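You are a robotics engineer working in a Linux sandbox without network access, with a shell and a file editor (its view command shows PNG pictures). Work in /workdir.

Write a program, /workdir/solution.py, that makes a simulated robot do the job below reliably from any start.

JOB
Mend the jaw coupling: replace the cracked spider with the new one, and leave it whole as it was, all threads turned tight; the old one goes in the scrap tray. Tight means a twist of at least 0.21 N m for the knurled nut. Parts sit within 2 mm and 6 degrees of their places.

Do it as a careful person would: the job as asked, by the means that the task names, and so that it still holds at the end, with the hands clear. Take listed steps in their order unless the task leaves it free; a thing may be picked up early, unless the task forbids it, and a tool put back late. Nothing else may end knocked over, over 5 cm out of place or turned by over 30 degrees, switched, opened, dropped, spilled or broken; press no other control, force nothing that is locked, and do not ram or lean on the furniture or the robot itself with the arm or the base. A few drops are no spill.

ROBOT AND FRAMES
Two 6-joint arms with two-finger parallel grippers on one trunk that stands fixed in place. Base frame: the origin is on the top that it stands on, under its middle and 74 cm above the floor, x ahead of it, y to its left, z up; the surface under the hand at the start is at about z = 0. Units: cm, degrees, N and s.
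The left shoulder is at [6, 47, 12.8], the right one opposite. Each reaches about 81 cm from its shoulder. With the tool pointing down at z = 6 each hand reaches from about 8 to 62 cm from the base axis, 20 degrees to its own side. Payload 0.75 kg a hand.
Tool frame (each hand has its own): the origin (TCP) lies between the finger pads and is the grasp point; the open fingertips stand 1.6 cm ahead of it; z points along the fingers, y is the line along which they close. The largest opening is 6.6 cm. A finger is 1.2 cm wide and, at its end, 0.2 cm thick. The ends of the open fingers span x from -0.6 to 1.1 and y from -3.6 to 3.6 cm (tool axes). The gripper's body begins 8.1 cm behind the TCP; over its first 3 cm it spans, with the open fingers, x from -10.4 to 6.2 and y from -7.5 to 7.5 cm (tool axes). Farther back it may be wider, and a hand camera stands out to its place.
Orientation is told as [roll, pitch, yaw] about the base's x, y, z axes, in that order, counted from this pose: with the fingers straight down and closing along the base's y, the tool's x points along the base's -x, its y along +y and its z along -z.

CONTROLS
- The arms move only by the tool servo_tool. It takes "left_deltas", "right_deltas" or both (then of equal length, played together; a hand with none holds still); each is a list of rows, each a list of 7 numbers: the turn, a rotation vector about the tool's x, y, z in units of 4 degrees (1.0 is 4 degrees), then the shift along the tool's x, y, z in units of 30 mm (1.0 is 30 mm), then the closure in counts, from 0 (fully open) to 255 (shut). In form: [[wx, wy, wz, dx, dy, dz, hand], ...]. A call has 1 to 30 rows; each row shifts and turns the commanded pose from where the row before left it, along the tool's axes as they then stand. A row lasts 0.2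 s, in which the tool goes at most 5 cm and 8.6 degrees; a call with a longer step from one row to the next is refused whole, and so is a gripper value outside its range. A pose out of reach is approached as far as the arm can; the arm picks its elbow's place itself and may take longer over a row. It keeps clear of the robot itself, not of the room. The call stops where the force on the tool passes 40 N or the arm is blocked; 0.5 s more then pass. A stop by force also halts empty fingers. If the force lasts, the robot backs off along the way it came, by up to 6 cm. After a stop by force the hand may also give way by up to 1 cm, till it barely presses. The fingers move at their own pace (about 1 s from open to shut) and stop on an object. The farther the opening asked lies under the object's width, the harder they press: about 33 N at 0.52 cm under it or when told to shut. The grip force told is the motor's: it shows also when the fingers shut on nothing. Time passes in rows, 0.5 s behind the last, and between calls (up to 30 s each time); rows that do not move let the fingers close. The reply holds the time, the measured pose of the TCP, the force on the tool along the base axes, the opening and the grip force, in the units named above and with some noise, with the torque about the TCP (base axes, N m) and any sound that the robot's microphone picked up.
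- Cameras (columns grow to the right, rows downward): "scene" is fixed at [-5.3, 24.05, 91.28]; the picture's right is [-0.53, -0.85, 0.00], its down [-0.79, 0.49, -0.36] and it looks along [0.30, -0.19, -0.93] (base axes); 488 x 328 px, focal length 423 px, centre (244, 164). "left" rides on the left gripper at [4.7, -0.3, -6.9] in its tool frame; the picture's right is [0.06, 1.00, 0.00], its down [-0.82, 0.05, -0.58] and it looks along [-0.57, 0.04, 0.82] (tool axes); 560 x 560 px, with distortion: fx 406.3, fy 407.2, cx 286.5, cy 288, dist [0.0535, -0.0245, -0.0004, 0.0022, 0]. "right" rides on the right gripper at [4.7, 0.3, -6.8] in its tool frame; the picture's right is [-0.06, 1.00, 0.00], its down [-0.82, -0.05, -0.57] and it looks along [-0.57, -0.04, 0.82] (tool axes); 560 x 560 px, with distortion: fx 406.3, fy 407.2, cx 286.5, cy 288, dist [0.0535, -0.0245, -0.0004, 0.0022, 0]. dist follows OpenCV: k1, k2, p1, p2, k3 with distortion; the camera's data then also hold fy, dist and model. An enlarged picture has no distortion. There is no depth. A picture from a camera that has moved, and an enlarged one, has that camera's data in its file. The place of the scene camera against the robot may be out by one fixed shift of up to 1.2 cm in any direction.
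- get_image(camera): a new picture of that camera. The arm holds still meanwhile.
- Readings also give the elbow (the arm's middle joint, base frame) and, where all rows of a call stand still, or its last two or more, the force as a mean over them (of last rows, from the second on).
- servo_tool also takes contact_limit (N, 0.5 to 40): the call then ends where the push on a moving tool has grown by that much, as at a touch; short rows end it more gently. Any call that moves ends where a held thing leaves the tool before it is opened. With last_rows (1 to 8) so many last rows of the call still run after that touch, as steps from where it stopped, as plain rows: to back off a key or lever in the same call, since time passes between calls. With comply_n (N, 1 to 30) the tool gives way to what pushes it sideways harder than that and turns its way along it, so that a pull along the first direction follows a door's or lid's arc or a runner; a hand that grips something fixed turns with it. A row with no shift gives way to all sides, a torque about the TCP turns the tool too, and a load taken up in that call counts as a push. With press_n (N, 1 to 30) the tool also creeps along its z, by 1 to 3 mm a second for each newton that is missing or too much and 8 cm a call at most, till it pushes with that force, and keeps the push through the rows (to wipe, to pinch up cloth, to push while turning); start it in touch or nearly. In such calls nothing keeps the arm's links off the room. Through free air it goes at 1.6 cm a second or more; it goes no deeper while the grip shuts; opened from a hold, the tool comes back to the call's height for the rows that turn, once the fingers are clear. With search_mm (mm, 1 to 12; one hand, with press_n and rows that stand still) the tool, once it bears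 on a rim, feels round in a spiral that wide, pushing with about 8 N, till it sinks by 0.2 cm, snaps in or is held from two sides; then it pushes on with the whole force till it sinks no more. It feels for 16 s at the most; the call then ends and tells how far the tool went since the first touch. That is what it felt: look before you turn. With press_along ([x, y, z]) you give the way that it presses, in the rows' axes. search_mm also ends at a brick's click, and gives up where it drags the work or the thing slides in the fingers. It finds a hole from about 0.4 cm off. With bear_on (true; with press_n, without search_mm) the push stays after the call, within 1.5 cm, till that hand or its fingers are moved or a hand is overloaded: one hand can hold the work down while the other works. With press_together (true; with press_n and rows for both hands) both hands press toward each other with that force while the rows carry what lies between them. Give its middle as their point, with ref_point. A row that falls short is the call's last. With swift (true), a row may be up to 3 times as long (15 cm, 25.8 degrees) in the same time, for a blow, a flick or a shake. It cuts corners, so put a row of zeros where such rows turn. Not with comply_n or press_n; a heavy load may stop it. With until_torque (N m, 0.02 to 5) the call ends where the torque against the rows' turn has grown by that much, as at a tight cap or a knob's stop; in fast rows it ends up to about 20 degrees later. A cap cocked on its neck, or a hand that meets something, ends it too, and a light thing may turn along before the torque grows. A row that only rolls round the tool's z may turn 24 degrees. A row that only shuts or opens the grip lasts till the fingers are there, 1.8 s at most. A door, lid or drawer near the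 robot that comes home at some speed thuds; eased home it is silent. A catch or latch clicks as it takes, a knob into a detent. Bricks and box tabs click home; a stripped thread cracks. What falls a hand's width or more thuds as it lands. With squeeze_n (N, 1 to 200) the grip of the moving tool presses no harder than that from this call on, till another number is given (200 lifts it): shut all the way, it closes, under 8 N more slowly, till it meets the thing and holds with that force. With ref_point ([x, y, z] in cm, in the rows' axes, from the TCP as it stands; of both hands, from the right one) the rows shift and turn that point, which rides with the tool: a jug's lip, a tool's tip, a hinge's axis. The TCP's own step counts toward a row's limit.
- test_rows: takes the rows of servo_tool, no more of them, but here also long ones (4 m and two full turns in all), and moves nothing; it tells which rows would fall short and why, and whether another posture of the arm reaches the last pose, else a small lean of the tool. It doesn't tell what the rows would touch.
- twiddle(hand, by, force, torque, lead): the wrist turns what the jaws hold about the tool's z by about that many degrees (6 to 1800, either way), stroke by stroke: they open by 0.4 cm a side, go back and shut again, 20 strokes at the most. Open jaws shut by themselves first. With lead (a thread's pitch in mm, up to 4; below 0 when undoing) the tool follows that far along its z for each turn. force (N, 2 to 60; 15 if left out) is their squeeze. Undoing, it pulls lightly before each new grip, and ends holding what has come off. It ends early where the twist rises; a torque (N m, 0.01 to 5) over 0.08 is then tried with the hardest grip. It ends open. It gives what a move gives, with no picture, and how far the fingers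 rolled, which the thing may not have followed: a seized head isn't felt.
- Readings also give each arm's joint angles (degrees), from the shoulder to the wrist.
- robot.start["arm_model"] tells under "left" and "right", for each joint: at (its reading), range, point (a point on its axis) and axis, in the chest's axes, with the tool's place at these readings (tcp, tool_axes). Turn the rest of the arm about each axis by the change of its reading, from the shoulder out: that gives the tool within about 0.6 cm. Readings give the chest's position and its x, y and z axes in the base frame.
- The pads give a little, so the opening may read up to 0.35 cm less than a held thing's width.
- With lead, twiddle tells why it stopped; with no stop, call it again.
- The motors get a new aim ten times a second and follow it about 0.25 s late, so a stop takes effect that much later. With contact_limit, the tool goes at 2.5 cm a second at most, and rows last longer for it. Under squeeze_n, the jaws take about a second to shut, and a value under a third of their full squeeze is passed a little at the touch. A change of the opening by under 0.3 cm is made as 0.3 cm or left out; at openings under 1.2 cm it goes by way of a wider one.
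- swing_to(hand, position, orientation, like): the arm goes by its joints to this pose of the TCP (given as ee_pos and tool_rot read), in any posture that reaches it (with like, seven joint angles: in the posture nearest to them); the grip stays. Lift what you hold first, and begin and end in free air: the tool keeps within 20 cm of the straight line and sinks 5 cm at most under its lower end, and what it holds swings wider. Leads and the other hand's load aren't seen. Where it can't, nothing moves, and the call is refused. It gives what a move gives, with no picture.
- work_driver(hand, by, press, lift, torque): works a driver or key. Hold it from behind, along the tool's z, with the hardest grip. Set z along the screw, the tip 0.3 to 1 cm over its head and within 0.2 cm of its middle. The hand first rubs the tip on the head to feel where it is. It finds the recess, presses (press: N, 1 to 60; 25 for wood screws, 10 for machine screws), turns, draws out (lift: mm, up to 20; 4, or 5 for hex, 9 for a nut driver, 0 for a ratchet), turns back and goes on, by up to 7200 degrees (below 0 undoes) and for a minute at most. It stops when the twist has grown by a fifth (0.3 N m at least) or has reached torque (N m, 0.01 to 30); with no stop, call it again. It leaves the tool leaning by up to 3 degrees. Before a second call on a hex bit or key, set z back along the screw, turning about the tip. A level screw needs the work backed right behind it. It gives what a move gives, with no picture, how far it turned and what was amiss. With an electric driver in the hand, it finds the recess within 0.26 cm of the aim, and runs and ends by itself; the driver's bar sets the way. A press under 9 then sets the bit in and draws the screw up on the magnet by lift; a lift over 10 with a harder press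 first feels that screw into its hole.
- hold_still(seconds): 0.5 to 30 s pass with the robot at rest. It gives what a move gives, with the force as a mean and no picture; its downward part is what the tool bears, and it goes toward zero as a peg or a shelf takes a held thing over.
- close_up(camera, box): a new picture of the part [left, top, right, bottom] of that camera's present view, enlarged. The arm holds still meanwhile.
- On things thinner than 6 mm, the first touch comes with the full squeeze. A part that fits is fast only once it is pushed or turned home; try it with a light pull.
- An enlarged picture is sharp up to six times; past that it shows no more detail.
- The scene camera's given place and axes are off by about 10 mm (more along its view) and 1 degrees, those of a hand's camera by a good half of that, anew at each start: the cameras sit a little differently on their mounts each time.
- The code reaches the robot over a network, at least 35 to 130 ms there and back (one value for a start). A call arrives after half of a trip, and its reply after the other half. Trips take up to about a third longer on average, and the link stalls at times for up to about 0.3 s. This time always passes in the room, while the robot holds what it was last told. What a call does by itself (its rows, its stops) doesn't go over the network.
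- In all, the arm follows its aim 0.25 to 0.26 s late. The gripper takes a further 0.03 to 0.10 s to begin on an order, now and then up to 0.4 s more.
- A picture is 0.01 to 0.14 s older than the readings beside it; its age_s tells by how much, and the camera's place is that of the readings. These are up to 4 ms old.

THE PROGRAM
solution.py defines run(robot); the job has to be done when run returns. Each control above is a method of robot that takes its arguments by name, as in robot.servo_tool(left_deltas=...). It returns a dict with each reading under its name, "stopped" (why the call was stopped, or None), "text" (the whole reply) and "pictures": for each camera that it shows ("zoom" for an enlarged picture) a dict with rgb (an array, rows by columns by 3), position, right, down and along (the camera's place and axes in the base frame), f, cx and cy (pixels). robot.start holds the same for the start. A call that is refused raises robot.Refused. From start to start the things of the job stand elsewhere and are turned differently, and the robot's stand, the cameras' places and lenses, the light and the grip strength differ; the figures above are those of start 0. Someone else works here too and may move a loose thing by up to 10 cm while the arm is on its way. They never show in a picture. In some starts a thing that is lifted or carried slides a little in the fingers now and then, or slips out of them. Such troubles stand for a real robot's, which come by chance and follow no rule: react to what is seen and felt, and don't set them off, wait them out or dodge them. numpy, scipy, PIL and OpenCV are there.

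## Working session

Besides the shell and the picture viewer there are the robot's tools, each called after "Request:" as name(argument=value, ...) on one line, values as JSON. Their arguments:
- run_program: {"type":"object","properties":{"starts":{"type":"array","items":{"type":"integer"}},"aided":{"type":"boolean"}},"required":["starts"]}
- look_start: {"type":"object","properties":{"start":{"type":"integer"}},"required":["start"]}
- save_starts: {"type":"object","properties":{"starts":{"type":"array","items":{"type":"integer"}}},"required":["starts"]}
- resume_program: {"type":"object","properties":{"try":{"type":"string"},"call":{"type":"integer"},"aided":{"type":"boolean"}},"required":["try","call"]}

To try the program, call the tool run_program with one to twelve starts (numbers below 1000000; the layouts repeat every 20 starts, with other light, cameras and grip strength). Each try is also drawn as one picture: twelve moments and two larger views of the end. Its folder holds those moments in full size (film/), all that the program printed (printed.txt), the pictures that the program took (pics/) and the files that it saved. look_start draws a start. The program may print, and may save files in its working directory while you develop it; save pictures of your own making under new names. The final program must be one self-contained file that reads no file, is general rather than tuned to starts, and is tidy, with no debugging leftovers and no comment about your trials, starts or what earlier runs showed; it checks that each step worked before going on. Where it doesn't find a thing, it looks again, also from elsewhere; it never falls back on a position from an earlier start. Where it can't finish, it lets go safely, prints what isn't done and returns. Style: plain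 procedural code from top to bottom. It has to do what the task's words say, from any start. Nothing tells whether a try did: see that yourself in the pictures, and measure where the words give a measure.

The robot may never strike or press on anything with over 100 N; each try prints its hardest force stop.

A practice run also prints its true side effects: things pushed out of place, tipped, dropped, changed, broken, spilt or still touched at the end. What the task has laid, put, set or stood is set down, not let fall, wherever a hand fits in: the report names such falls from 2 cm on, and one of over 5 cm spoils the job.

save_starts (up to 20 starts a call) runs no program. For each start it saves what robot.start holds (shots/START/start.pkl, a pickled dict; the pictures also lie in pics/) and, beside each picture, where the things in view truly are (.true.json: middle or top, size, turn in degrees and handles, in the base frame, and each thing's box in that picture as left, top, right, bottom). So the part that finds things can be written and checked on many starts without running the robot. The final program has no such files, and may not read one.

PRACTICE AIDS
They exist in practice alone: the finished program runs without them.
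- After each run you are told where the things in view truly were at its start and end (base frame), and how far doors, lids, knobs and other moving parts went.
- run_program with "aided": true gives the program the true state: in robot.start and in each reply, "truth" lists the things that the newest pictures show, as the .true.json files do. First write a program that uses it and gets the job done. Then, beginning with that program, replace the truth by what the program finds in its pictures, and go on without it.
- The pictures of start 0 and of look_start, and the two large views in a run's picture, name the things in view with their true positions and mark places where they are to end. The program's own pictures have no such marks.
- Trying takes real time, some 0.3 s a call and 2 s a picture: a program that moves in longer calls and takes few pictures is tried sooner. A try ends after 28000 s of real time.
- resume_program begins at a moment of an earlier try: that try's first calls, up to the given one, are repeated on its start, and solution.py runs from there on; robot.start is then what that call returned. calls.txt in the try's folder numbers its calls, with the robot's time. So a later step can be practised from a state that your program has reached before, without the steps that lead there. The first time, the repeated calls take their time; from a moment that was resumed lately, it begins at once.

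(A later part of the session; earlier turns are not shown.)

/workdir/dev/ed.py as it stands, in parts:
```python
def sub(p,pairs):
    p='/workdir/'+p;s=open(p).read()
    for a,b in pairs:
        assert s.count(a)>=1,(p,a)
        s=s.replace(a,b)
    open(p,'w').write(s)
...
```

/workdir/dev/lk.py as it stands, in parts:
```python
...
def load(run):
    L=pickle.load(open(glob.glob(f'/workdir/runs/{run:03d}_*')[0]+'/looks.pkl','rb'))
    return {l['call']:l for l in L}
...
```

```bash
cd /workdir && cat runs/017_start0/printed.txt | cut -c1-200 | head -330
```

```text
[6 8s] calibrate_camera -> ('right', 'q 1.00/1', [0.01, -0.001, 0.002, -0.572, -0.109, -0.501])
[12 14s] calibrate_camera -> ('left', 'q 0.99/1', [0.008, 0.0, 0.0, 0.262, 0.282, 0.384])
[13 14s] meet_fixture ('left', '[28.16  4.84  4.29] yaw 0.0 tilt 0.0')
[16 18s]  fit_fixture -> q 0.57/84 [28.63  6.49 12.22] yaw -1.1 tilt 2.3
[16 18s] meet_fixture -> (True, [0.28, -0.28, 0.55], [-0.7, 2.2, 0.0])
[16 18s] meet_fixture ('right', '[28.68  6.45  0.  ] yaw -1.1 tilt 0.0')
[21 29s]  fit_fixture -> q 0.96/10 [28.83  5.53 12.55] yaw 0.4 tilt 1.3
[21 29s] meet_fixture -> (True, [-0.13, 1.09, 0.14], [0.5, 1.2, -1.5])
[24 35s] see_tray -> [26.2  22.67  0.  ] yaw 127.5 tilt 0.0 0.99 TRUE [25.7, 23.2, 1.5] -53.0 0
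[34 48s] see_tray -> [26.46 25.19  0.  ] yaw 127.5 tilt 0.0 0.99 TRUE [25.7, 23.2, 1.5] -53.0 0
[36 50s] see_tray -> [25.42 25.17  0.  ] yaw 127.5 tilt 0.0 0.73 TRUE [25.7, 23.2, 1.5] -53.0 0
[36 50s] survey -> ({'tray': '[26.46 25.19  0.  ] yaw 127.5 tilt 0.0', 'new spider': '[20.15 -5.1   1.5 ] yaw 0.0 tilt 0.0'}, 725)
[36 50s] take_off CKPT
[36 50s]  hover_over nut
[39 54s]   fit_fixture -> q 0.63/7 [29.22  6.09 12.87] yaw -1.1 tilt 1.4
[39 54s]   see_part -> nut q 0.97/1 [28.91  5.88 12.26] yaw -1.1 tilt 0.4 TRUE [29.0, 5.0, 11.7] -90.0 0
[39 54s]  hover_over -> left yaw -76 lean 0
[39 54s]  unscrew left
[42 58s]   settle -> n=3 [ 0.04 -0.05  0.01] [-0.9 -0.6  0.5]
[44 60s]   climb -> True n=2 to [28.68  6.45 13.06] at [28.74  6.48 13.13]
[47 63s]   fit_fixture -> q 0.78/1 [28.8   5.52 12.68] yaw -1.0 tilt 2.2
[47 63s]   see_part -> nut q 0.97/1 [28.79  6.43 12.36] yaw -1.1 tilt 0.3 TRUE [29.0, 5.0, 11.7] -90.0 0
[53 69s]   settle -> n=6 [ 0.08  0.15 -0.21] [0.5 0.4 0.2]
[55 71s]   grip_nut -> 12.36 op 2.82
[56 76s]   roll -> 300 q6 149.5 op 2.82 T [0.01, -0.15, -0.04] F [3.1, -5.3, -0.8] at [28.72  6.55 13.35]
[59 82s]   fit_fixture -> q 0.97/1 [28.86  6.39 12.64] yaw -1.1 tilt 0.9
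[59 82s]   see_part -> nut q 0.97/1 [28.65  6.47 12.41] yaw -1.1 tilt 0.6 TRUE [29.0, 5.0, 11.8] -151.0 0
[65 87s]   settle -> n=6 [-0.03  0.07  0.08] [ 0.1 -0.1 -0.1]
[67 90s]   grip_nut -> 12.41 op 2.82
[68 94s]   roll -> 300 q6 149.6 op 2.82 T [0.14, 0.03, -0.06] F [3.7, -3.9, 0.5] at [28.56  6.41 13.13]
[71 100s]   fit_fixture -> q 0.99/1 [28.7   6.43 12.6 ] yaw -1.1 tilt 0.0
[71 100s]   see_part -> nut q 0.97/1 [28.65  6.47 12.52] yaw -1.1 tilt 0.1 TRUE [29.0, 5.0, 11.9] 148.0 0
[74 102s]   settle -> n=3 [ 0.01 -0.05 -0.04] [-0.3 -0.4  0.3]
[76 105s]   grip_nut -> 12.52 op 2.82
[77 110s]   roll -> 300 q6 148.7 op 2.82 T [-0.13, 0.14, -0.08] F [-3.7, 2.2, -0.4] at [28.54  6.35 13.27]
[80 115s]   fit_fixture -> q 1.00/1 [28.68  6.45 12.61] yaw -1.1 tilt 0.0
[80 115s]   see_part -> nut q 0.98/1 [28.65  6.46 12.63] yaw -1.1 tilt 0.5 TRUE [29.0, 5.0, 12.0] 86.0 0
[81 116s]   settle -> n=1 [-0.08 -0.01 -0.02] [ 0.4 -0.1  0.3]
[83 119s]   grip_nut -> 12.63 op 2.82
[84 124s]   roll -> 300 q6 148.6 op 2.82 T [0.08, 0.01, -0.08] F [3.4, -4.3, -0.6] at [28.5   6.45 13.44]
[87 129s]   fit_fixture -> q 0.98/1 [28.65  6.47 12.59] yaw -1.2 tilt 0.0
[87 129s]   see_part -> nut q 0.97/1 [28.65  6.46 12.73] yaw -1.1 tilt 0.6 TRUE [29.0, 5.0, 12.1] 25.0 0
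[93 134s]   settle -> n=6 [ 0.02  0.07 -0.04] [ 0.2 -0.   0.2]
[95 137s]   grip_nut -> 12.73 op 2.82
[96 142s]   roll -> 300 q6 148.9 op 2.82 T [-0.01, 0.08, -0.06] F [0.5, -3.0, 0.1] at [28.54  6.48 13.57]
[99 147s]   fit_fixture -> q 0.99/1 [28.68  6.45 12.59] yaw -1.1 tilt 0.0
[99 147s]   see_part -> nut q 0.98/1 [28.65  6.47 12.83] yaw -1.1 tilt 0.9 TRUE [29.0, 5.0, 12.2] -35.0 0
[102 150s]   settle -> n=3 [ 0.01 -0.1  -0.01] [ 0.  -0.5  0.3]
[104 152s]   grip_nut -> 12.83 op 2.82
[105 157s]   roll -> 300 q6 148.9 op 2.82 T [-0.07, 0.15, -0.04] F [-2.5, 3.8, 0.4] at [28.55  6.4  13.58]
[108 163s]   fit_fixture -> q 0.99/1 [28.71  6.44 12.6 ] yaw -1.1 tilt 0.0
[108 163s]   see_part -> nut q 1.00/1 [28.65  6.47 12.93] yaw -1.1 tilt 0.9 TRUE [29.0, 5.0, 12.3] -96.0 0
[109 164s]   settle -> n=1 [-0.04 -0.02  0.02] [ 0.4 -0.3 -0.5]
[111 166s]   grip_nut -> 12.93 op 2.82
[112 171s]   roll -> 300 q6 149.3 op 2.82 T [-0.07, -0.18, -0.06] F [1.8, -4.7, 0.3] at [28.52  6.44 13.7 ]
[115 177s]   fit_fixture -> q 0.97/1 [28.63  6.45 12.59] yaw -1.0 tilt 0.1
[115 177s]   see_part -> nut q 1.00/1 [28.65  6.46 13.03] yaw -1.1 tilt 1.2 TRUE [29.0, 5.0, 12.4] -156.0 0
[118 179s]   settle -> n=3 [-0.06  0.    0.  ] [0.2 0.1 0.2]
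[120 182s]   grip_nut -> 13.03 op 2.82
[121 187s]   roll -> 300 q6 149.8 op 2.82 T [0.09, 0.02, -0.02] F [-1.4, 3.0, 0.2] at [28.55  6.38 13.79]
[125 193s]  hover_over nut
[127 194s]   fit_fixture -> q 0.98/1 [28.71  6.67 12.57] yaw -1.1 tilt 0.4
[127 194s]   see_part -> nut q 0.96/1 [28.68  6.43 13.01] yaw -1.1 tilt 0.6 TRUE [29.0, 5.0, 12.4] 144.0 0
[127 194s]  hover_over -> left yaw -76 lean 0
[127 194s]  pick_up nut
[129 196s]   settle -> n=2 [ 0.14 -0.   -0.21] [0.1 0.1 0.4]
[130 196s]   fit_fixture -> q 0.94/1 [28.7   6.44 12.62] yaw -1.1 tilt 0.0
[130 196s]   see_part -> nut q 0.93/1 [28.67  6.45 13.07] yaw -1.1 tilt 0.7 TRUE [29.0, 5.0, 12.4] 144.0 0
[130 196s]   settle -> n=0 [0.   0.02 0.  ] [-0.4 -0.6  0.4]
[133 199s]   climb -> True n=3 to [28.72  6.27 13.77] at [28.65  6.41 13.54]
[136 202s]   settle -> n=3 [ 0.07 -0.05  0.03] [-0.7 -0.3  0.2]
[137 202s]   fit_fixture -> q 0.94/1 [28.66  6.47 12.61] yaw -1.1 tilt 0.1
[137 202s]   see_part -> nut q 0.97/1 [28.66  6.48 13.09] yaw -1.1 tilt 1.5 TRUE [29.0, 5.0, 12.4] 144.0 0
[143 208s]   climb -> True n=4 to [28.58  6.21 15.27] at [28.58  6.18 15.37] part [28.52  6.42 14.7 ] yaw -1.1 tilt 1.4
[143 208s]  pick_up -> opening 2.89
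[143 208s]  free_spot -> [15. 11.  0.]
[143 208s]  set_down [15. 11.  0.]
[146 212s]   see_in_hand -> q 0.84/1 op 2.89 [0.2  0.01 0.68] at [15.24 10.96  5.88] yaw -15.0 tilt 0.6 TRUE [15.4, 9.4, 5.3] 130.0 1
[149 215s]   settle -> n=3 [ 0.14 -0.03 -0.  ] [-0.1 -0.2  0.3]
[159 224s]   climb -> False n=10 to [14.99 10.78 -0.13] at [14.91 10.91  1.8 ] part [14.92 11.13  1.13] yaw -15.4 tilt 0.3
[163 229s] take_off CKPT
[163 229s]  hover_over nut
[165 230s]   see_part -> nut q 0.86/1 [15.02 11.18  1.29] yaw -15.4 tilt 0.5 TRUE [15.2, 9.6, 0.6] 129.0 0
[165 230s]  hover_over -> left yaw -91 lean 0
[167 232s] take_off CKPT
[167 232s]  hover_over upper hub
[171 236s]   fit_fixture -> q 0.94/1 [28.65  6.5  12.57] yaw -1.1 tilt 0.1
[171 236s]   see_part -> upper hub q 0.83/1 [28.68  6.42 11.09] yaw -1.1 tilt 0.4 TRUE [29.0, 5.0, 9.4] -90.0 0
[171 236s]  hover_over -> left yaw -76 lean 0
[171 236s]  pick_up upper hub
[174 239s]   settle -> n=3 [ 0.14 -0.09  0.18] [ 0.3 -0.  -0.2]
[175 239s]   fit_fixture -> q 1.00/1 [28.69  6.43 12.64] yaw -1.1 tilt 0.1
[175 239s]   see_part -> upper hub q 0.84/1 [28.69  6.4  11.08] yaw -1.1 tilt 0.2 TRUE [29.0, 5.0, 9.4] -90.0 0
[175 239s]   settle -> n=0 [-0.   -0.12  0.  ] [-0.1 -0.1 -0.2]
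[178 242s]   climb -> True n=3 to [28.74  6.21 11.08] at [28.58  6.4  11.11]
[181 245s]   settle -> n=3 [-0.03  0.05 -0.1 ] [-0.  -0.1  0. ]
[182 245s]   fit_fixture -> q 0.99/1 [28.7   6.45 12.6 ] yaw -1.1 tilt 0.0
[182 245s]   see_part -> upper hub q 0.76/1 [28.64  6.44 11.11] yaw -1.1 tilt 1.1 TRUE [29.0, 5.0, 9.4] -90.0 0
[188 250s]   settle -> n=6 [0.11 0.   0.02] [-0.3 -0.2  0.1]
[189 250s]   fit_fixture -> q 0.99/1 [28.66  6.44 12.58] yaw -1.1 tilt 0.1
[189 250s]   see_part -> upper hub q 0.79/1 [28.69  6.41 11.08] yaw -1.1 tilt 0.1 TRUE [29.0, 5.0, 9.4] -90.0 0
[201 262s]   climb -> True n=10 to [28.6   6.21 16.88] at [28.87  5.81 17.04] part [28.83  5.97 17.01] yaw -1.1 tilt 1.5
[201 262s]  pick_up -> opening 5.3
[201 262s]  free_spot -> [16. 19.  0.]
[201 262s]  set_down [16. 19.  0.]
[205 267s]   see_in_hand -> q 0.80/1 op 5.3 [ 0.19  0.02 -0.04] at [16.21 19.14  8.01] yaw -15.1 tilt 0.8 TRUE [16.4, 17.7, 6.3] -104.0 1
[209 271s]   settle -> n=4 [-0.05  0.03  0.02] [-0.6  0.2  0.9]
[218 278s]   climb -> False n=9 to [15.98 18.81  1.41] at [16.18 18.56  3.36] part [16.2  18.75  3.41] yaw -16.1 tilt 0.7
[222 284s] take_off CKPT
[222 284s]  hover_over upper hub
[225 286s]   see_part -> upper hub q 0.91/1 [16.26 18.84  3.45] yaw -16.1 tilt 0.7 TRUE [16.5, 17.3, 1.7] -106.0 0
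[225 286s]  hover_over -> left yaw -56 lean 0
[227 289s] hover_over cracked spider
[231 293s]  fit_fixture -> q 1.00/1 [28.7   6.43 12.58] yaw -1.1 tilt 0.1
[231 293s]  see_part -> cracked spider q 0.91/1 [28.68  6.46  8.95] yaw -1.2 tilt 0.6 TRUE [29.0, 5.0, 8.2] -90.0 0
[231 293s] hover_over -> left yaw -91 lean 0
[231 293s] pick_up cracked spider
[234 296s]  settle -> n=3 [ 0.05  0.01 -0.01] [ 0.6 -0.3 -0.1]
[235 296s]  fit_fixture -> q 1.00/1 [28.68  6.45 12.62] yaw -1.1 tilt 0.0
[235 296s]  see_part -> cracked spider q 0.89/1 [28.67  6.45  8.95] yaw -1.2 tilt 0.6 TRUE [29.0, 5.0, 8.2] -90.0 0
[235 296s]  settle -> n=0 [-0.12  0.    0.  ] [ 0.3 -0.4 -0.1]
[238 299s]  climb -> True n=3 to [28.67  6.24  9.4 ] at [28.53  6.25  9.46]
[242 302s]  settle -> n=4 [-0.02 -0.02  0.02] [ 0.1 -0.5 -0.1]
[243 302s]  fit_fixture -> q 0.98/1 [28.69  6.45 12.63] yaw -1.1 tilt 0.0
[243 302s]  see_part -> cracked spider q 0.88/1 [28.68  6.43  8.95] yaw -1.2 tilt 0.3 TRUE [29.0, 5.0, 8.2] -90.0 0
[246 305s]  settle -> n=3 [ 0.04 -0.06  0.04] [-0.3 -0.5 -0.4]
[247 305s]  fit_fixture -> q 1.00/1 [28.68  6.45 12.58] yaw -1.0 tilt 0.1
[247 305s]  see_part -> cracked spider q 0.86/1 [28.67  6.45  8.94] yaw -1.2 tilt 0.4 TRUE [29.0, 5.0, 8.2] -90.0 0
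[259 317s]  climb -> True n=10 to [28.55  6.12 15.35] at [28.87  5.42 15.86] part [28.88  5.73 15.4 ] yaw -1.2 tilt 2.4
[259 317s] pick_up -> opening 5.61
[259 317s] put_in_tray left
[262 321s]  see_in_hand -> q 0.98/37 op 5.61 [ 0.37 -0.    0.52] at [22.7  29.18 13.87] yaw 45.3 tilt 1.3 TRUE [23.2, 27.8, 13.0] -44.0 1
[262 321s]  see_tray -> [24.86 24.39  0.  ] yaw 127.5 tilt 0.0 0.37 TRUE [25.7, 23.2, 1.5] -53.0 0
[262 321s]  set_down [24.9 24.4  0. ]
[265 324s]   see_in_hand -> q 0.94/37 op 5.61 [ 0.37 -0.    0.52] at [25.66 23.77  6.64] yaw 45.1 tilt 1.0 TRUE [26.1, 22.3, 5.8] -44.0 1
[266 326s]   settle -> n=1 [0.09 0.1  0.16] [ 0.6  1.  -0.4]
[275 334s]   climb -> False n=9 to [25.1  24.13  0.43] at [25.12 23.87  2.14] part [24.89 24.12  1.6 ] yaw 45.0 tilt 1.2
[279 338s] hover_over cracked spider
[281 339s]  see_part -> cracked spider q 0.86/49 [24.45 24.76  2.01] yaw 42.6 tilt 0.4 TRUE [25.0, 23.3, 1.2] -46.0 0
[281 339s] hover_over -> left yaw -45 lean 0
[284 342s] put_on CKPT
[284 342s]  hover_over new spider
[288 348s]   see_part -> new spider q 0.96/4 [21.27 -5.06  1.5 ] yaw 4.9 tilt 0.4 TRUE [21.5, -6.6, 0.8] 156.0 0
[288 348s]  hover_over -> left yaw -90 lean 1
[288 348s]  pick_up new spider
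[291 352s]   settle -> n=3 [-0.02 -0.03  0.09] [-0.6 -0.   0.3]
[292 352s]   see_part -> new spider q 1.00/1 [21.27 -5.06  1.5 ] yaw 4.9 tilt 0.3 TRUE [21.5, -6.6, 0.8] 156.0 0
[293 353s]   settle -> n=1 [-0.06 -0.02 -0.04] [-0.6  0.2  0.3]
[296 356s]   climb -> True n=3 to [21.28 -5.24  1.96] at [21.24 -5.04  1.8 ]
[299 358s]   settle -> n=3 [-0.04  0.04 -0.01] [ 0.1 -0.1 -0.1]
[300 358s]   see_part -> new spider q 1.00/1 [21.25 -5.05  1.48] yaw 4.8 tilt 0.3 TRUE [21.5, -6.6, 0.8] 156.0 0
[302 360s]   settle -> n=2 [ 0.   -0.09 -0.05] [ 0.1 -0.1 -0.4]
[303 360s]   see_part -> new spider q 1.00/1 [21.27 -5.04  1.49] yaw 4.8 tilt 0.4 TRUE [21.5, -6.6, 0.8] 156.0 0
[309 366s]   settle -> n=6 [-0.11  0.13  0.02] [ 0.3 -0.1 -0.5]
[310 366s]   see_part -> new spider q 1.00/1 [21.26 -5.06  1.49] yaw 4.8 tilt 0.3 TRUE [21.5, -6.6, 0.8] 156.0 0
[313 370s]  pick_up -> opening 5.2
[313 370s]  put_on_shaft CKPT
[316 374s]   see_in_hand -> q 1.00/1 op 5.2 [ 0.15 -0.    0.4 ] at [28.81  6.18 15.27] yaw -0.3 tilt 0.5 TRUE [29.2, 4.8, 14.5] 151.0 0
[316 374s]   fit_fixture -> q 0.95/1 [28.65  6.48 12.59] yaw -1.1 tilt 0.1
[316 374s]   measure_at_shaft -> [ 0.15 -0.3  15.28] yaw -0.2 tilt 0.4 op 5.2
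[320 377s]   settle -> n=4 [ 0.06 -0.13  0.07] [ 0.3 -0.7 -0.8]
[321 378s]   settle -> n=1 [ 0.03 -0.04 -0.02] [-0.  -0.3  0.2]
[322 378s]   see_in_hand -> q 1.00/1 op 5.2 [ 0.15 -0.    0.4 ] at [28.82  6.47 14.49] yaw -1.2 tilt 0.3 TRUE [29.1, 5.1, 13.7] 150.0 1
[322 378s]   fit_fixture -> q 0.97/1 [28.69  6.44 12.61] yaw -1.0 tilt 0.0
[322 378s]   measure_at_shaft -> [ 0.14  0.02 14.48] yaw -1.3 tilt 0.4 op 5.2
[328 383s]   settle -> n=6 [ 0.    0.05 -0.03] [-0.2 -0.1  0.4]
[329 383s]   see_in_hand -> q 1.00/1 op 5.2 [0.15 0.   0.4 ] at [28.83  6.39 14.5 ] yaw -1.5 tilt 0.4 TRUE [29.2, 5.0, 13.7] 150.0 1
[329 383s]   fit_fixture -> q 0.97/1 [28.66  6.43 12.6 ] yaw -1.1 tilt 0.0
[329 383s]   measure_at_shaft -> [ 0.16 -0.05 14.5 ] yaw -1.5 tilt 0.5 op 5.2
[330 384s]   settle -> n=1 [-0.03  0.03 -0.05] [-0.2  0.   0.3]
[331 384s]   see_in_hand -> q 1.00/1 op 5.2 [0.15 0.   0.41] at [28.86  6.4  14.54] yaw -1.4 tilt 0.4 TRUE [29.2, 5.0, 13.8] 150.0 1
[331 384s]   fit_fixture -> q 0.99/1 [28.67  6.47 12.61] yaw -1.1 tilt 0.0
[331 384s]   measure_at_shaft -> [ 0.19 -0.07 14.53] yaw -1.4 tilt 0.4 op 5.2
[332 386s]   settle -> n=1 [ 0.06  0.02 -0.08] [-0.1  0.1  0.3]
[333 386s]   see_in_hand -> q 1.00/1 op 5.2 [0.15 0.   0.41] at [28.8   6.41 14.57] yaw -1.4 tilt 0.3 TRUE [29.1, 5.0, 13.8] 150.0 1
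[333 386s]   fit_fixture -> q 0.99/1 [28.7   6.45 12.58] yaw -1.1 tilt 0.0
[333 386s]   measure_at_shaft -> [ 0.09 -0.04 14.6 ] yaw -1.4 tilt 0.3 op 5.2
[338 390s]   climb -> True n=5 to [28.68  6.3  13.51] at [28.49  6.45 13.32] part [28.48  6.6  12.91] yaw -1.5 tilt 0.5
[339 390s]   see_in_hand -> q 1.00/1 op 5.54 [ 0.18 -0.    0.35] at [28.69  6.61 12.91] yaw -1.5 tilt 0.8 TRUE [29.0, 5.2, 12.1] 150.0 1
[339 390s]   fit_fixture -> q 1.00/1 [28.68  6.42 12.61] yaw -1.1 tilt 0.0
[339 390s]   measure_at_shaft -> [ 0.    0.19 12.9 ] yaw -1.5 tilt 0.8 op 5.54
[343 394s]   climb -> True n=4 to [28.68  6.27 10.9 ] at [28.47  6.39 10.67] part [28.47  6.57 10.32] yaw -1.6 tilt 1.3
[344 394s]   see_in_hand -> q 0.82/1 op 5.58 [ 0.18 -0.    0.26] at [28.63  6.55 10.39] yaw -1.3 tilt 6.8 TRUE [29.0, 5.0, 9.6] 150.0 7
[344 394s]   fit_fixture -> q 1.00/1 [28.68  6.46 12.62] yaw -1.1 tilt 0.1
[344 394s]   measure_at_shaft -> [-0.04  0.08 10.37] yaw -1.3 tilt 6.9 op 5.58
[349 399s]   climb -> True n=4 to [28.68  6.24  8.73] at [28.52  6.38  8.71] part [28.51  6.6   8.48] yaw -1.0 tilt 1.5
[350 399s]   see_in_hand -> q 0.77/1 op 5.61 [ 0.24 -0.02 -0.32] at [28.67  6.51  9.04] yaw -1.0 tilt 0.1 TRUE [29.0, 5.1, 8.2] 150.0 0
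[350 399s]   fit_fixture -> q 1.00/1 [28.69  6.37 12.68] yaw -1.1 tilt 0.2
[350 399s]   measure_at_shaft -> [-0.02  0.12  8.96] yaw -1.0 tilt 0.0 op 5.61
[354 404s] put_on CKPT
[354 404s]  hover_over new spider
[356 405s]   fit_fixture -> q 0.75/1 [28.63  6.5  12.49] yaw -1.2 tilt 0.3
[356 405s]   see_part -> new spider q 1.00/1 [28.67  6.55  8.98] yaw -1.1 tilt 0.1 TRUE [29.0, 5.1, 8.2] 150.0 0
[356 405s]  hover_over -> left yaw -91 lean 0
[358 407s] put_on CKPT
[358 407s]  hover_over upper hub
[361 411s]   see_part -> upper hub q 0.85/1 [16.33 18.74  3.41] yaw -16.1 tilt 0.9 TRUE [16.5, 17.3, 1.7] -106.0 0
[361 411s]  hover_over -> left yaw -130 lean 0
[361 411s]  pick_up upper hub
[364 415s]   settle -> n=3 [ 0.05 -0.06  0.09] [-0.5 -0.4  0. ]
[365 415s]   see_part -> upper hub q 0.86/1 [16.33 18.7   3.49] yaw -16.1 tilt 0.7 TRUE [16.5, 17.3, 1.7] -106.0 0
[367 416s]   settle -> n=2 [ 0.13 -0.08 -0.03] [-1.  -0.2  0.2]
[371 420s]   climb -> True n=4 to [16.2  18.55  3.49] at [16.16 18.66  3.36]
[374 422s]   settle -> n=3 [-0.05  0.04 -0.02] [-0.5 -0.1 -0. ]
[375 422s]   see_part -> upper hub q 0.69/15 [16.36 18.73  3.48] yaw -16.1 tilt 1.1 TRUE [16.5, 17.3, 1.7] -106.0 0
[377 424s]   settle -> n=2 [ 0.04 -0.04 -0.04] [ 0.6  0.2 -0.2]
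[378 424s]   see_part -> upper hub q 0.67/29 [16.38 18.71  3.46] yaw -16.1 tilt 1.0 TRUE [16.5, 17.3, 1.7] -106.0 0
[381 427s]   settle -> n=3 [ 0.   -0.06 -0.02] [ 0.   0.  -0.1]
[382 427s]   see_part -> upper hub q 0.66/29 [16.37 18.75  3.47] yaw -16.1 tilt 1.0 TRUE [16.5, 17.3, 1.7] -106.0 0
[385 431s]  pick_up -> opening 5.24
[385 431s]  put_on_shaft CKPT
[388 434s]   see_in_hand -> q 0.78/1 op 5.24 [ 0.15 -0.   -0.03] at [28.49  6.27 18.2 ] yaw -2.0 tilt 1.3 TRUE [28.8, 4.9, 16.5] -92.0 2
[388 434s]   fit_fixture -> q 0.99/1 [28.74  6.42 12.62] yaw -1.1 tilt 0.1
[388 434s]   measure_at_shaft -> [-0.24 -0.15 18.18] yaw -2.0 tilt 1.3 op 5.24
[393 439s]   settle -> n=5 [-0.05  0.01  0.01] [-0.3 -0.4 -0.1]
[397 443s]   settle -> n=4 [-0.04 -0.05  0.02] [-0.  -0.3 -0.1]
[398 443s]   see_in_hand -> q 0.79/1 op 5.24 [ 0.15 -0.01 -0.03] at [28.91  6.42 15.13] yaw -1.0 tilt 0.1 TRUE [29.3, 5.0, 13.4] -91.0 1
[398 443s]   fit_fixture -> q 1.00/1 [28.66  6.44 12.61] yaw -1.1 tilt 0.1
[398 443s]   measure_at_shaft -> [ 0.25 -0.02 15.12] yaw -1.0 tilt 0.1 op 5.24
[399 444s]   settle -> n=1 [-0.01 -0.05 -0.07] [ 0.2  0.  -0.2]
[400 444s]   see_in_hand -> q 0.80/1 op 5.24 [ 0.15 -0.01 -0.03] at [28.86  6.44 15.19] yaw -0.9 tilt 0.0 TRUE [29.2, 5.0, 13.5] -91.0 1
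[400 444s]   fit_fixture -> q 0.99/1 [28.67  6.49 12.58] yaw -1.1 tilt 0.1
[400 444s]   measure_at_shaft -> [ 0.19 -0.05 15.22] yaw -0.9 tilt 0.1 op 5.24
[406 449s]   settle -> n=6 [-0.16  0.09  0.07] [-0.5 -0.2 -0.1]
[407 449s]   see_in_hand -> q 0.80/1 op 5.24 [ 0.15 -0.01 -0.03] at [28.99  6.31 15.06] yaw -1.0 tilt 0.7 TRUE [29.3, 5.0, 13.3] -91.0 1
[407 449s]   fit_fixture -> q 0.99/1 [28.68  6.44 12.63] yaw -1.1 tilt 0.1
[407 449s]   measure_at_shaft -> [ 0.31 -0.14 15.03] yaw -1.1 tilt 0.7 op 5.24
[411 453s]   settle -> n=4 [ 0.02  0.02 -0.04] [ 0.6  0.1 -0.2]
[412 453s]   see_in_hand -> q 0.81/1 op 5.24 [ 0.15 -0.01 -0.03] at [28.83  6.37 15.13] yaw -0.9 tilt 0.4 TRUE [29.2, 5.0, 13.4] -91.0 0
[412 453s]   fit_fixture -> q 0.98/1 [28.68  6.44 12.56] yaw -1.1 tilt 0.1
[412 453s]   measure_at_shaft -> [ 0.15 -0.08 15.17] yaw -0.9 tilt 0.3 op 5.24
[417 458s]   climb -> True n=5 to [28.62  6.31 13.72] at [28.48  6.32 13.68] part [28.53  6.46 13.71] yaw -0.8 tilt 0.7
[418 458s]   see_in_hand -> q 0.80/1 op 5.24 [ 0.15 -0.01 -0.03] at [28.71  6.4  13.68] yaw -0.8 tilt 0.5 TRUE [29.1, 5.0, 11.9] -91.0 1
[418 458s]   fit_fixture -> q 1.00/1 [28.66  6.45 12.62] yaw -1.1 tilt 0.0
[418 458s]   measure_at_shaft -> [ 0.05 -0.04 13.66] yaw -0.8 tilt 0.5 op 5.24
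[420 460s]   climb -> True n=2 to [28.62  6.31 12.67] at [28.43  6.34 12.47] part [28.49  6.48 12.5 ] yaw -1.0 tilt 0.4
[421 460s]   see_in_hand -> q 0.77/1 op 5.24 [ 0.15 -0.01 -0.03] at [28.67  6.45 12.5 ] yaw -1.0 tilt 0.3 TRUE [29.0, 5.0, 10.7] -91.0 0
[421 460s]   fit_fixture -> q 0.99/1 [28.69  6.45 12.64] yaw -1.1 tilt 0.1
[421 460s]   measure_at_shaft -> [-0.01  0.   12.46] yaw -1.0 tilt 0.3 op 5.24
[428 466s]   climb -> False n=6 to [28.62  6.31 10.67] at [28.44  6.31 11.05] part [28.49  6.45 11.08] yaw -1.2 tilt 0.1
[429 466s]   see_in_hand -> q 0.81/1 op 5.24 [ 0.17 -0.01 -0.03] at [28.68  6.41 11.07] yaw -1.3 tilt 0.7 TRUE [29.0, 5.0, 9.4] -91.0 0
[429 466s]   fit_fixture -> q 1.00/1 [28.67  6.43 12.58] yaw -1.1 tilt 0.1
[429 466s]   measure_at_shaft -> [ 0.01 -0.03 11.09] yaw -1.3 tilt 0.6 op 5.24
[433 471s] put_on CKPT
[433 471s]  hover_over upper hub
[436 474s]   fit_fixture -> q 0.98/1 [28.59  6.57 12.58] yaw -1.1 tilt 0.1
[436 474s]   see_part -> upper hub q 0.84/1 [28.71  6.37 11.09] yaw -1.3 tilt 0.7 TRUE [29.0, 5.0, 9.4] -91.0 0
[436 474s]  hover_over -> left yaw -75 lean 0
[438 476s] hover_over nut
[441 479s]  see_part -> nut q 0.85/1 [15.07 11.12  1.3 ] yaw -15.4 tilt 1.0 TRUE [15.2, 9.6, 0.6] 129.0 0
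[441 479s] hover_over -> left yaw -91 lean 0
[441 479s] pick_up nut
[445 484s]  settle -> n=4 [ 0.   -0.08  0.15] [-0.6 -0.1  0.1]
[446 484s]  see_part -> nut q 0.80/1 [15.06 11.07  1.27] yaw -15.4 tilt 0.9 TRUE [15.2, 9.6, 0.6] 129.0 0
[447 485s]  settle -> n=1 [-0.02 -0.02  0.04] [-0.7 -0.4  0.1]
[450 488s]  climb -> True n=3 to [15.06 10.86  1.96] at [15.07 10.93  1.89]
[453 490s]  settle -> n=3 [-0.    0.04 -0.07] [-0.2  0.   0. ]
[454 490s]  see_part -> nut q 0.84/1 [15.09 11.05  1.23] yaw -15.4 tilt 1.1 TRUE [15.2, 9.6, 0.6] 129.0 0
[460 495s]  settle -> n=6 [ 0.02 -0.15  0.12] [-0.   0.1  0.3]
[461 495s]  see_part -> nut q 0.85/1 [15.12 11.03  1.22] yaw -15.4 tilt 1.0 TRUE [15.2, 9.6, 0.6] 129.0 0
[462 496s]  settle -> n=1 [ 0.05 -0.05 -0.05] [-0.2  0.1  0.2]
[463 496s]  see_part -> nut q 0.82/1 [15.09 11.02  1.21] yaw -15.4 tilt 0.8 TRUE [15.2, 9.6, 0.6] 129.0 0
[466 500s] pick_up -> opening 2.89
[466 500s] put_on_shaft CKPT
[469 504s]  see_in_hand -> q 0.76/1 op 2.89 [0.19 0.02 0.73] at [28.55  6.41 16.07] yaw 18.0 tilt 0.9 TRUE [28.9, 5.0, 15.4] 162.0 2
[469 504s]  fit_fixture -> q 0.95/1 [28.69  6.35 12.6 ] yaw -1.1 tilt 0.4
[469 504s]  measure_at_shaft -> [-0.16  0.08 16.07] yaw 18.0 tilt 1.4 op 2.89
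[471 506s]  settle -> n=2 [-0.02  0.01  0.13] [ 0.5  0.1 -0.3]
[475 510s]  settle -> n=4 [-0.04 -0.01 -0.02] [ 0.1  0.1 -0.1]
[476 510s]  see_in_hand -> q 0.83/1 op 2.89 [0.2  0.02 0.74] at [28.82  6.48 14.17] yaw 19.0 tilt 0.5 TRUE [29.2, 5.0, 13.5] 163.0 0
[476 510s]  fit_fixture -> q 0.96/1 [28.68  6.45 12.59] yaw -1.1 tilt 0.0
[476 510s]  measure_at_shaft -> [ 0.14  0.02 14.18] yaw 19.0 tilt 0.5 op 2.89
[479 513s]  settle -> n=3 [ 0.07  0.03 -0.01] [-0.2  0.1 -0.1]
[480 513s]  see_in_hand -> q 0.86/1 op 2.89 [0.2  0.02 0.75] at [28.69  6.43 14.18] yaw 19.0 tilt 0.1 TRUE [29.1, 5.0, 13.5] 163.0 0
[480 513s]  fit_fixture -> q 0.94/1 [28.64  6.45 12.63] yaw -1.1 tilt 0.0
[480 513s]  measure_at_shaft -> [ 0.05 -0.02 14.15] yaw 19.0 tilt 0.2 op 2.89
[492 523s]  climb -> False n=12 to [28.77  6.26 13.75] at [28.69  6.29 13.86] part [28.6   6.47 13.11] yaw 18.8 tilt 0.7
[493 523s]  see_in_hand -> q 0.86/1 op 2.86 [0.23 0.01 0.74] at [28.67  6.51 13.09] yaw 18.8 tilt 1.2 TRUE [29.0, 5.0, 12.4] 162.0 0
[493 523s]  fit_fixture -> q 0.95/1 [28.71  6.44 12.59] yaw -1.1 tilt 0.0
[493 523s]  measure_at_shaft -> [-0.04  0.06 13.11] yaw 18.8 tilt 1.2 op 2.86
[496 526s]  climb -> False n=3 to [28.8   6.23 13.24] at [28.66  6.3  13.87] part [28.54  6.5  13.12] yaw 18.8 tilt 1.9
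[500 531s] hover_over nut
[502 532s]  fit_fixture -> q 0.99/1 [28.68  6.47 12.58] yaw -1.1 tilt 0.2
[502 532s]  see_part -> nut q 0.96/1 [28.69  6.45 13.  ] yaw 18.8 tilt 0.3 TRUE [29.0, 5.0, 12.4] 162.0 0
[502 532s] hover_over -> left yaw -76 lean 0
[502 532s] run_down CKPT
[507 537s]  settle -> n=5 [ 0.   -0.13 -0.01] [ 0.2 -0.7  0.5]
[509 539s]  climb -> True n=2 to [28.68  6.45 13.8 ] at [28.64  6.65 13.72]
[512 543s]  fit_fixture -> q 1.00/1 [28.5   6.24 12.7 ] yaw -0.9 tilt 0.1
[512 543s]  see_part -> nut q 0.63/11 [28.69  6.52 13.02] yaw 18.8 tilt 0.6 TRUE [29.0, 5.0, 12.4] 162.0 0
[518 548s]  settle -> n=6 [ 0.18 -0.11  0.03] [-0.1 -0.1  0.2]
[520 552s]  grip_nut -> 13.02 op 2.96
[522 559s]  roll -> -300 q6 -149.3 op 2.96 T [0.05, -0.01, 0.09] F [-0.2, -0.8, 5.4] at [28.72  6.66 13.54]
[525 565s]  fit_fixture -> q 0.98/1 [28.69  6.44 12.57] yaw -1.0 tilt 0.0
[525 565s]  see_part -> nut q 0.69/11 [28.69  6.52 12.91] yaw 18.8 tilt 0.9 TRUE [29.0, 5.0, 12.3] -137.0 0
[531 570s]  settle -> n=6 [-0.03  0.    0.01] [-0.3  0.1 -0.2]
[533 574s]  grip_nut -> 12.91 op 2.86
[535 578s]  !! servo_tool stopped in row 7 (left hand): the torque grew by the amount asked; the commanded pose is now the measured one ['stopped in row 7 (left hand): the torque grew by the amount as
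[535 578s]  roll -> -300 q6 85.7 op 2.58 T [0.1, 0.1, -0.04] F [-0.2, 1.0, 1.1] at [27.82  6.26 13.53]
[538 581s]  fit_fixture -> q 0.94/1 [28.68  6.43 12.59] yaw -1.2 tilt 0.3
[538 581s]  see_part -> nut q 0.69/11 [28.69  6.5  12.94] yaw 18.8 tilt 0.8 TRUE [29.0, 5.0, 12.3] -179.0 0
[541 584s]  settle -> n=3 [-0.03 -0.05  0.13] [ 0.1 -0.3 -0.1]
[543 588s]  grip_nut -> 12.94 op 2.86
[545 597s]  roll -> -300 q6 -148.6 op 2.86 T [-0.07, -0.07, 0.11] F [3.6, -4.2, -1.0] at [28.88  6.62 13.41]
[548 602s]  fit_fixture -> q 1.00/1 [28.65  6.45 12.59] yaw -1.1 tilt 0.1
[548 602s]  see_part -> nut q 0.74/1 [28.69  6.52 12.8 ] yaw 18.8 tilt 1.0 TRUE [29.0, 5.0, 12.2] -118.0 0
[550 604s]  settle -> n=2 [-0.06 -0.07 -0.02] [-0.1 -0.2  0. ]
[552 608s]  grip_nut -> 12.80 op 2.86
[554 612s]  !! servo_tool stopped in row 7 (left hand): the torque grew by the amount asked; the commanded pose is now the measured one ['stopped in row 7 (left hand): the torque grew by the amount as
[554 612s]  roll -> -300 q6 78.4 op 2.52 T [0.0, 0.0, -0.05] F [-0.4, 0.4, 1.2] at [27.77  6.31 13.45]
[557 615s]  fit_fixture -> q 0.95/1 [28.71  6.44 12.59] yaw -1.1 tilt 0.2
[557 615s]  see_part -> nut q 0.73/1 [28.68  6.49 12.84] yaw 18.8 tilt 0.8 TRUE [29.0, 5.0, 12.2] -141.0 0
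[563 620s]  settle -> n=6 [ 0.17  0.07 -0.04] [-0.  -0.1 -0.2]
[565 624s]  grip_nut -> 12.84 op 2.89
[567 632s]  roll -> -300 q6 -148.7 op 2.86 T [0.15, -0.03, 0.04] F [-0.7, 3.2, 2.4] at [28.77  6.65 13.35]
[570 637s]  fit_fixture -> q 0.98/1 [28.68  6.49 12.61] yaw -1.1 tilt 0.1
[570 637s]  see_part -> nut q 0.72/11 [28.68  6.51 12.71] yaw 18.8 tilt 0.9 TRUE [29.0, 5.0, 12.1] -88.0 0
[572 639s]  settle -> n=2 [ 0.01  0.06 -0.04] [ 0.3 -0.3 -0.1]
[574 643s]  grip_nut -> 12.71 op 2.86
[576 650s]  roll -> -300 q6 -148.8 op 2.86 T [0.11, 0.0, 0.07] F [2.0, -4.5, -0.6] at [28.83  6.59 13.37]
[579 656s]  fit_fixture -> q 0.99/1 [28.65  6.42 12.63] yaw -1.0 tilt 0.1
[579 656s]  see_part -> nut q 0.79/1 [28.68  6.53 12.57] yaw 18.8 tilt 0.9 TRUE [29.0, 5.0, 12.0] -27.0 0
[582 658s]  settle -> n=3 [-0.01 -0.01  0.06] [-0.  -0.3  0.3]
[584 662s]  grip_nut -> 12.57 op 2.86
[586 672s]  roll -> -300 q6 -148.9 op 2.86 T [0.02, 0.15, 0.04] F [-0.1, 0.1, 2.5] at [28.99  6.56 13.03]
[589 677s]  fit_fixture -> q 0.99/1 [28.68  6.45 12.59] yaw -1.1 tilt 0.1
[589 677s]  see_part -> nut q 0.78/1 [28.68  6.51 12.5 ] yaw 18.8 tilt 1.0 TRUE [29.0, 5.0, 11.9] 34.0 0
[592 679s]  settle -> n=3 [0.04 0.01 0.04] [ 0.1 -0.2  0.2]
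[594 683s]  grip_nut -> 12.50 op 2.86
[596 689s]  roll -> -300 q6 -149.5 op 2.86 T [0.1, -0.08, 0.1] F [2.1, -5.2, 0.1] at [28.82  6.66 13.11]
```

View /workdir/runs/017_start8/film.png

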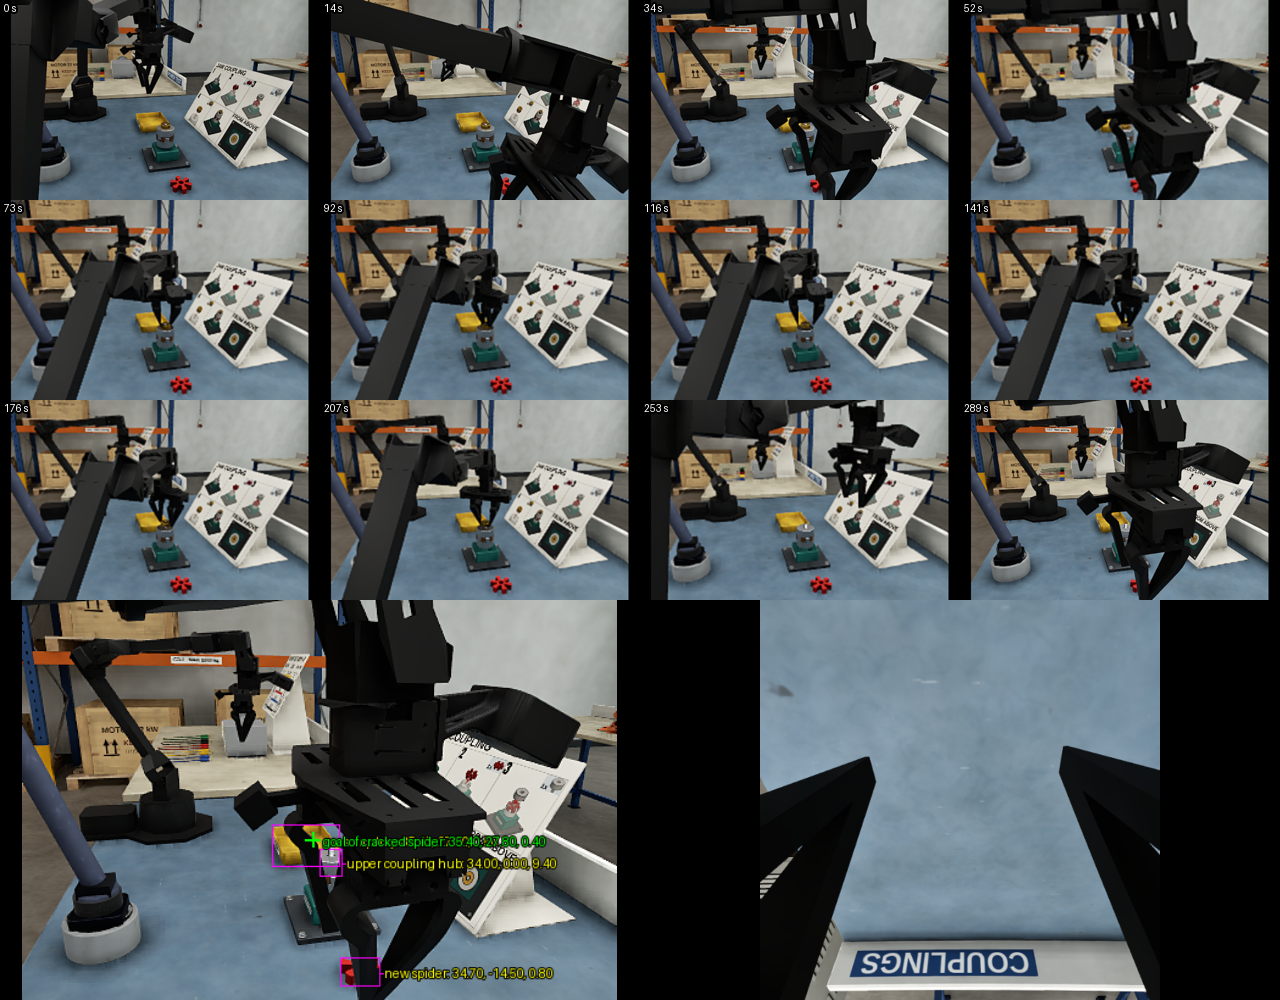

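```bash
cd /workdir && cat dev/lk.py && cat dev/ed.py && ls runs/017_start1 | head -30 && ls -la --time-style=full-iso runs/017_start*/printed.txt
```

```text
"""helpers for offline work on looks.pkl"""
import pickle,time,sys
for f in ('a_head','a_const','b_geom','c_pics','d_motion','e_look','f_task'): exec(open(f'/workdir/src/{f}.py').read())
np.set_printoptions(suppress=True,linewidth=200)
import glob
def load(run):
    L=pickle.load(open(glob.glob(f'/workdir/runs/{run:03d}_*')[0]+'/looks.pkl','rb'))
    return {l['call']:l for l in L}
def view_of(l):
    pic=dict(l['pic'],rgb=cv2.imdecode(l['pic']['png'],1));arm=dict(l['arm'])
    if arm['holds']: arm['holds']=[p for p in (NUT,HUB,OLD,NEW) if p['name']==arm['holds']['name']][0]
    world.update(fixture=l['fixture'],open_face=l['face'],poses=dict(l['poses']))
    tool=true_pose(arm);view=make_view(pic,tool@arm['mount'],arm['balance'])
    return arm,without(view,finger_covers(view,tool,arm['opening']))
def img(view,gamma=0.8): return (np.clip(view['channels'][...,:3],0,1)**gamma*255).astype(np.uint8).copy()
def draw(view,M,outline_from,im=None,col=(255,0,255)):
    if im is None: im=img(view)
    o=outline_from(apply(inverse(M),view['camera'][:3,3]));uv=project(view,apply(M,o[:,:3]))
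    for p,b in zip(uv,sample(view['blind'],uv,1)):
        if not b: cv2.circle(im,tuple(int(round(x)) for x in p),1,col,-1)
    return im
def show(ims,cols,size):
    ims=[cv2.resize(i,(size,size*i.shape[0]//i.shape[1]),interpolation=cv2.INTER_AREA if size<i.shape[1] else cv2.INTER_CUBIC) for i in ims]
    H=max(i.shape[0] for i in ims);ims=[np.vstack([i,np.zeros((H-i.shape[0],size,3),np.uint8)]) for i in ims]
    while len(ims)%cols: ims.append(ims[0]*0)
    cv2.imwrite('/workdir/pics/t.png',np.vstack([np.hstack(ims[i:i+cols]) for i in range(0,len(ims),cols)])[...,::-1])
def fmt(M): return 'None' if M is None else f"{M[:3,3].round(2)} yaw {heading(M[:3,0]):.1f} tilt {tilt_of(M):.1f}"
if __name__=='__main__':
    L=load(int(sys.argv[1]));ims=[]
    for c in sys.argv[4:]:
        im=img(view_of(L[int(c)])[1]);cv2.putText(im,c,(5,25),0,0.9,(255,0,255),2);ims.append(im)
    show(ims,int(sys.argv[2]),int(sys.argv[3]))
def sub(p,pairs):
    p='/workdir/'+p;s=open(p).read()
    for a,b in pairs:
        assert s.count(a)>=1,(p,a)
        s=s.replace(a,b)
    open(p,'w').write(s)
def cut(p,a,b,new):
    p='/workdir/'+p;s=open(p).read();i=s.index(a);j=s.index(b,i) if b else len(s)
    open(p,'w').write(s[:i]+new+s[j:])
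calls.txt
ckpt_154.pkl
ckpt_158.pkl
ckpt_166.pkl
ckpt_172.pkl
ckpt_178.pkl
ckpt_185.pkl
ckpt_191.pkl
ckpt_205.pkl
ckpt_228.pkl
ckpt_235.pkl
ckpt_241.pkl
ckpt_247.pkl
ckpt_260.pkl
ckpt_271.pkl
ckpt_36.pkl
film
film.png
looks.pkl
pics
printed.txt
solution.py
-rw-r--r-- 1 agent agent 27899 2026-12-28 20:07:30.669295279 +0000 runs/017_start0/printed.txt
-rw-r--r-- 1 agent agent 14967 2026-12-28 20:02:08.579841429 +0000 runs/017_start1/printed.txt
-rw-r--r-- 1 agent agent  6545 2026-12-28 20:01:30.089561404 +0000 runs/017_start8/printed.txt
```

```bash
cd /workdir && python - <<'E'
exec(open('dev/ed.py').read())
sub('dev/lk.py',[("""def load(run):
    L=pickle.load(open(glob.glob(f'/workdir/runs/{run:03d}_*')[0]+'/looks.pkl','rb'))""","""def load(run):
    run=str(run).split(':');pat=f'/workdir/runs/{int(run[0]):03d}_'+('start'+run[1] if len(run)>1 else '*')
    L=pickle.load(open(glob.glob(pat)[0]+'/looks.pkl','rb'))"""),("L=load(int(sys.argv[1]))","L=load(sys.argv[1])")])
E
rm -f pics/t.png; python dev/lk.py 17:1 3 400 243 245 252 258 262 267; nproc; free -g; df -h /workdir | tail -1
```

```text
2
               total        used        free      shared  buff/cache   available
Mem:               3           0           3           0           0           3
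Swap:              0           0           0
/dev/vda        252G  2.3G   79G   3% /
```

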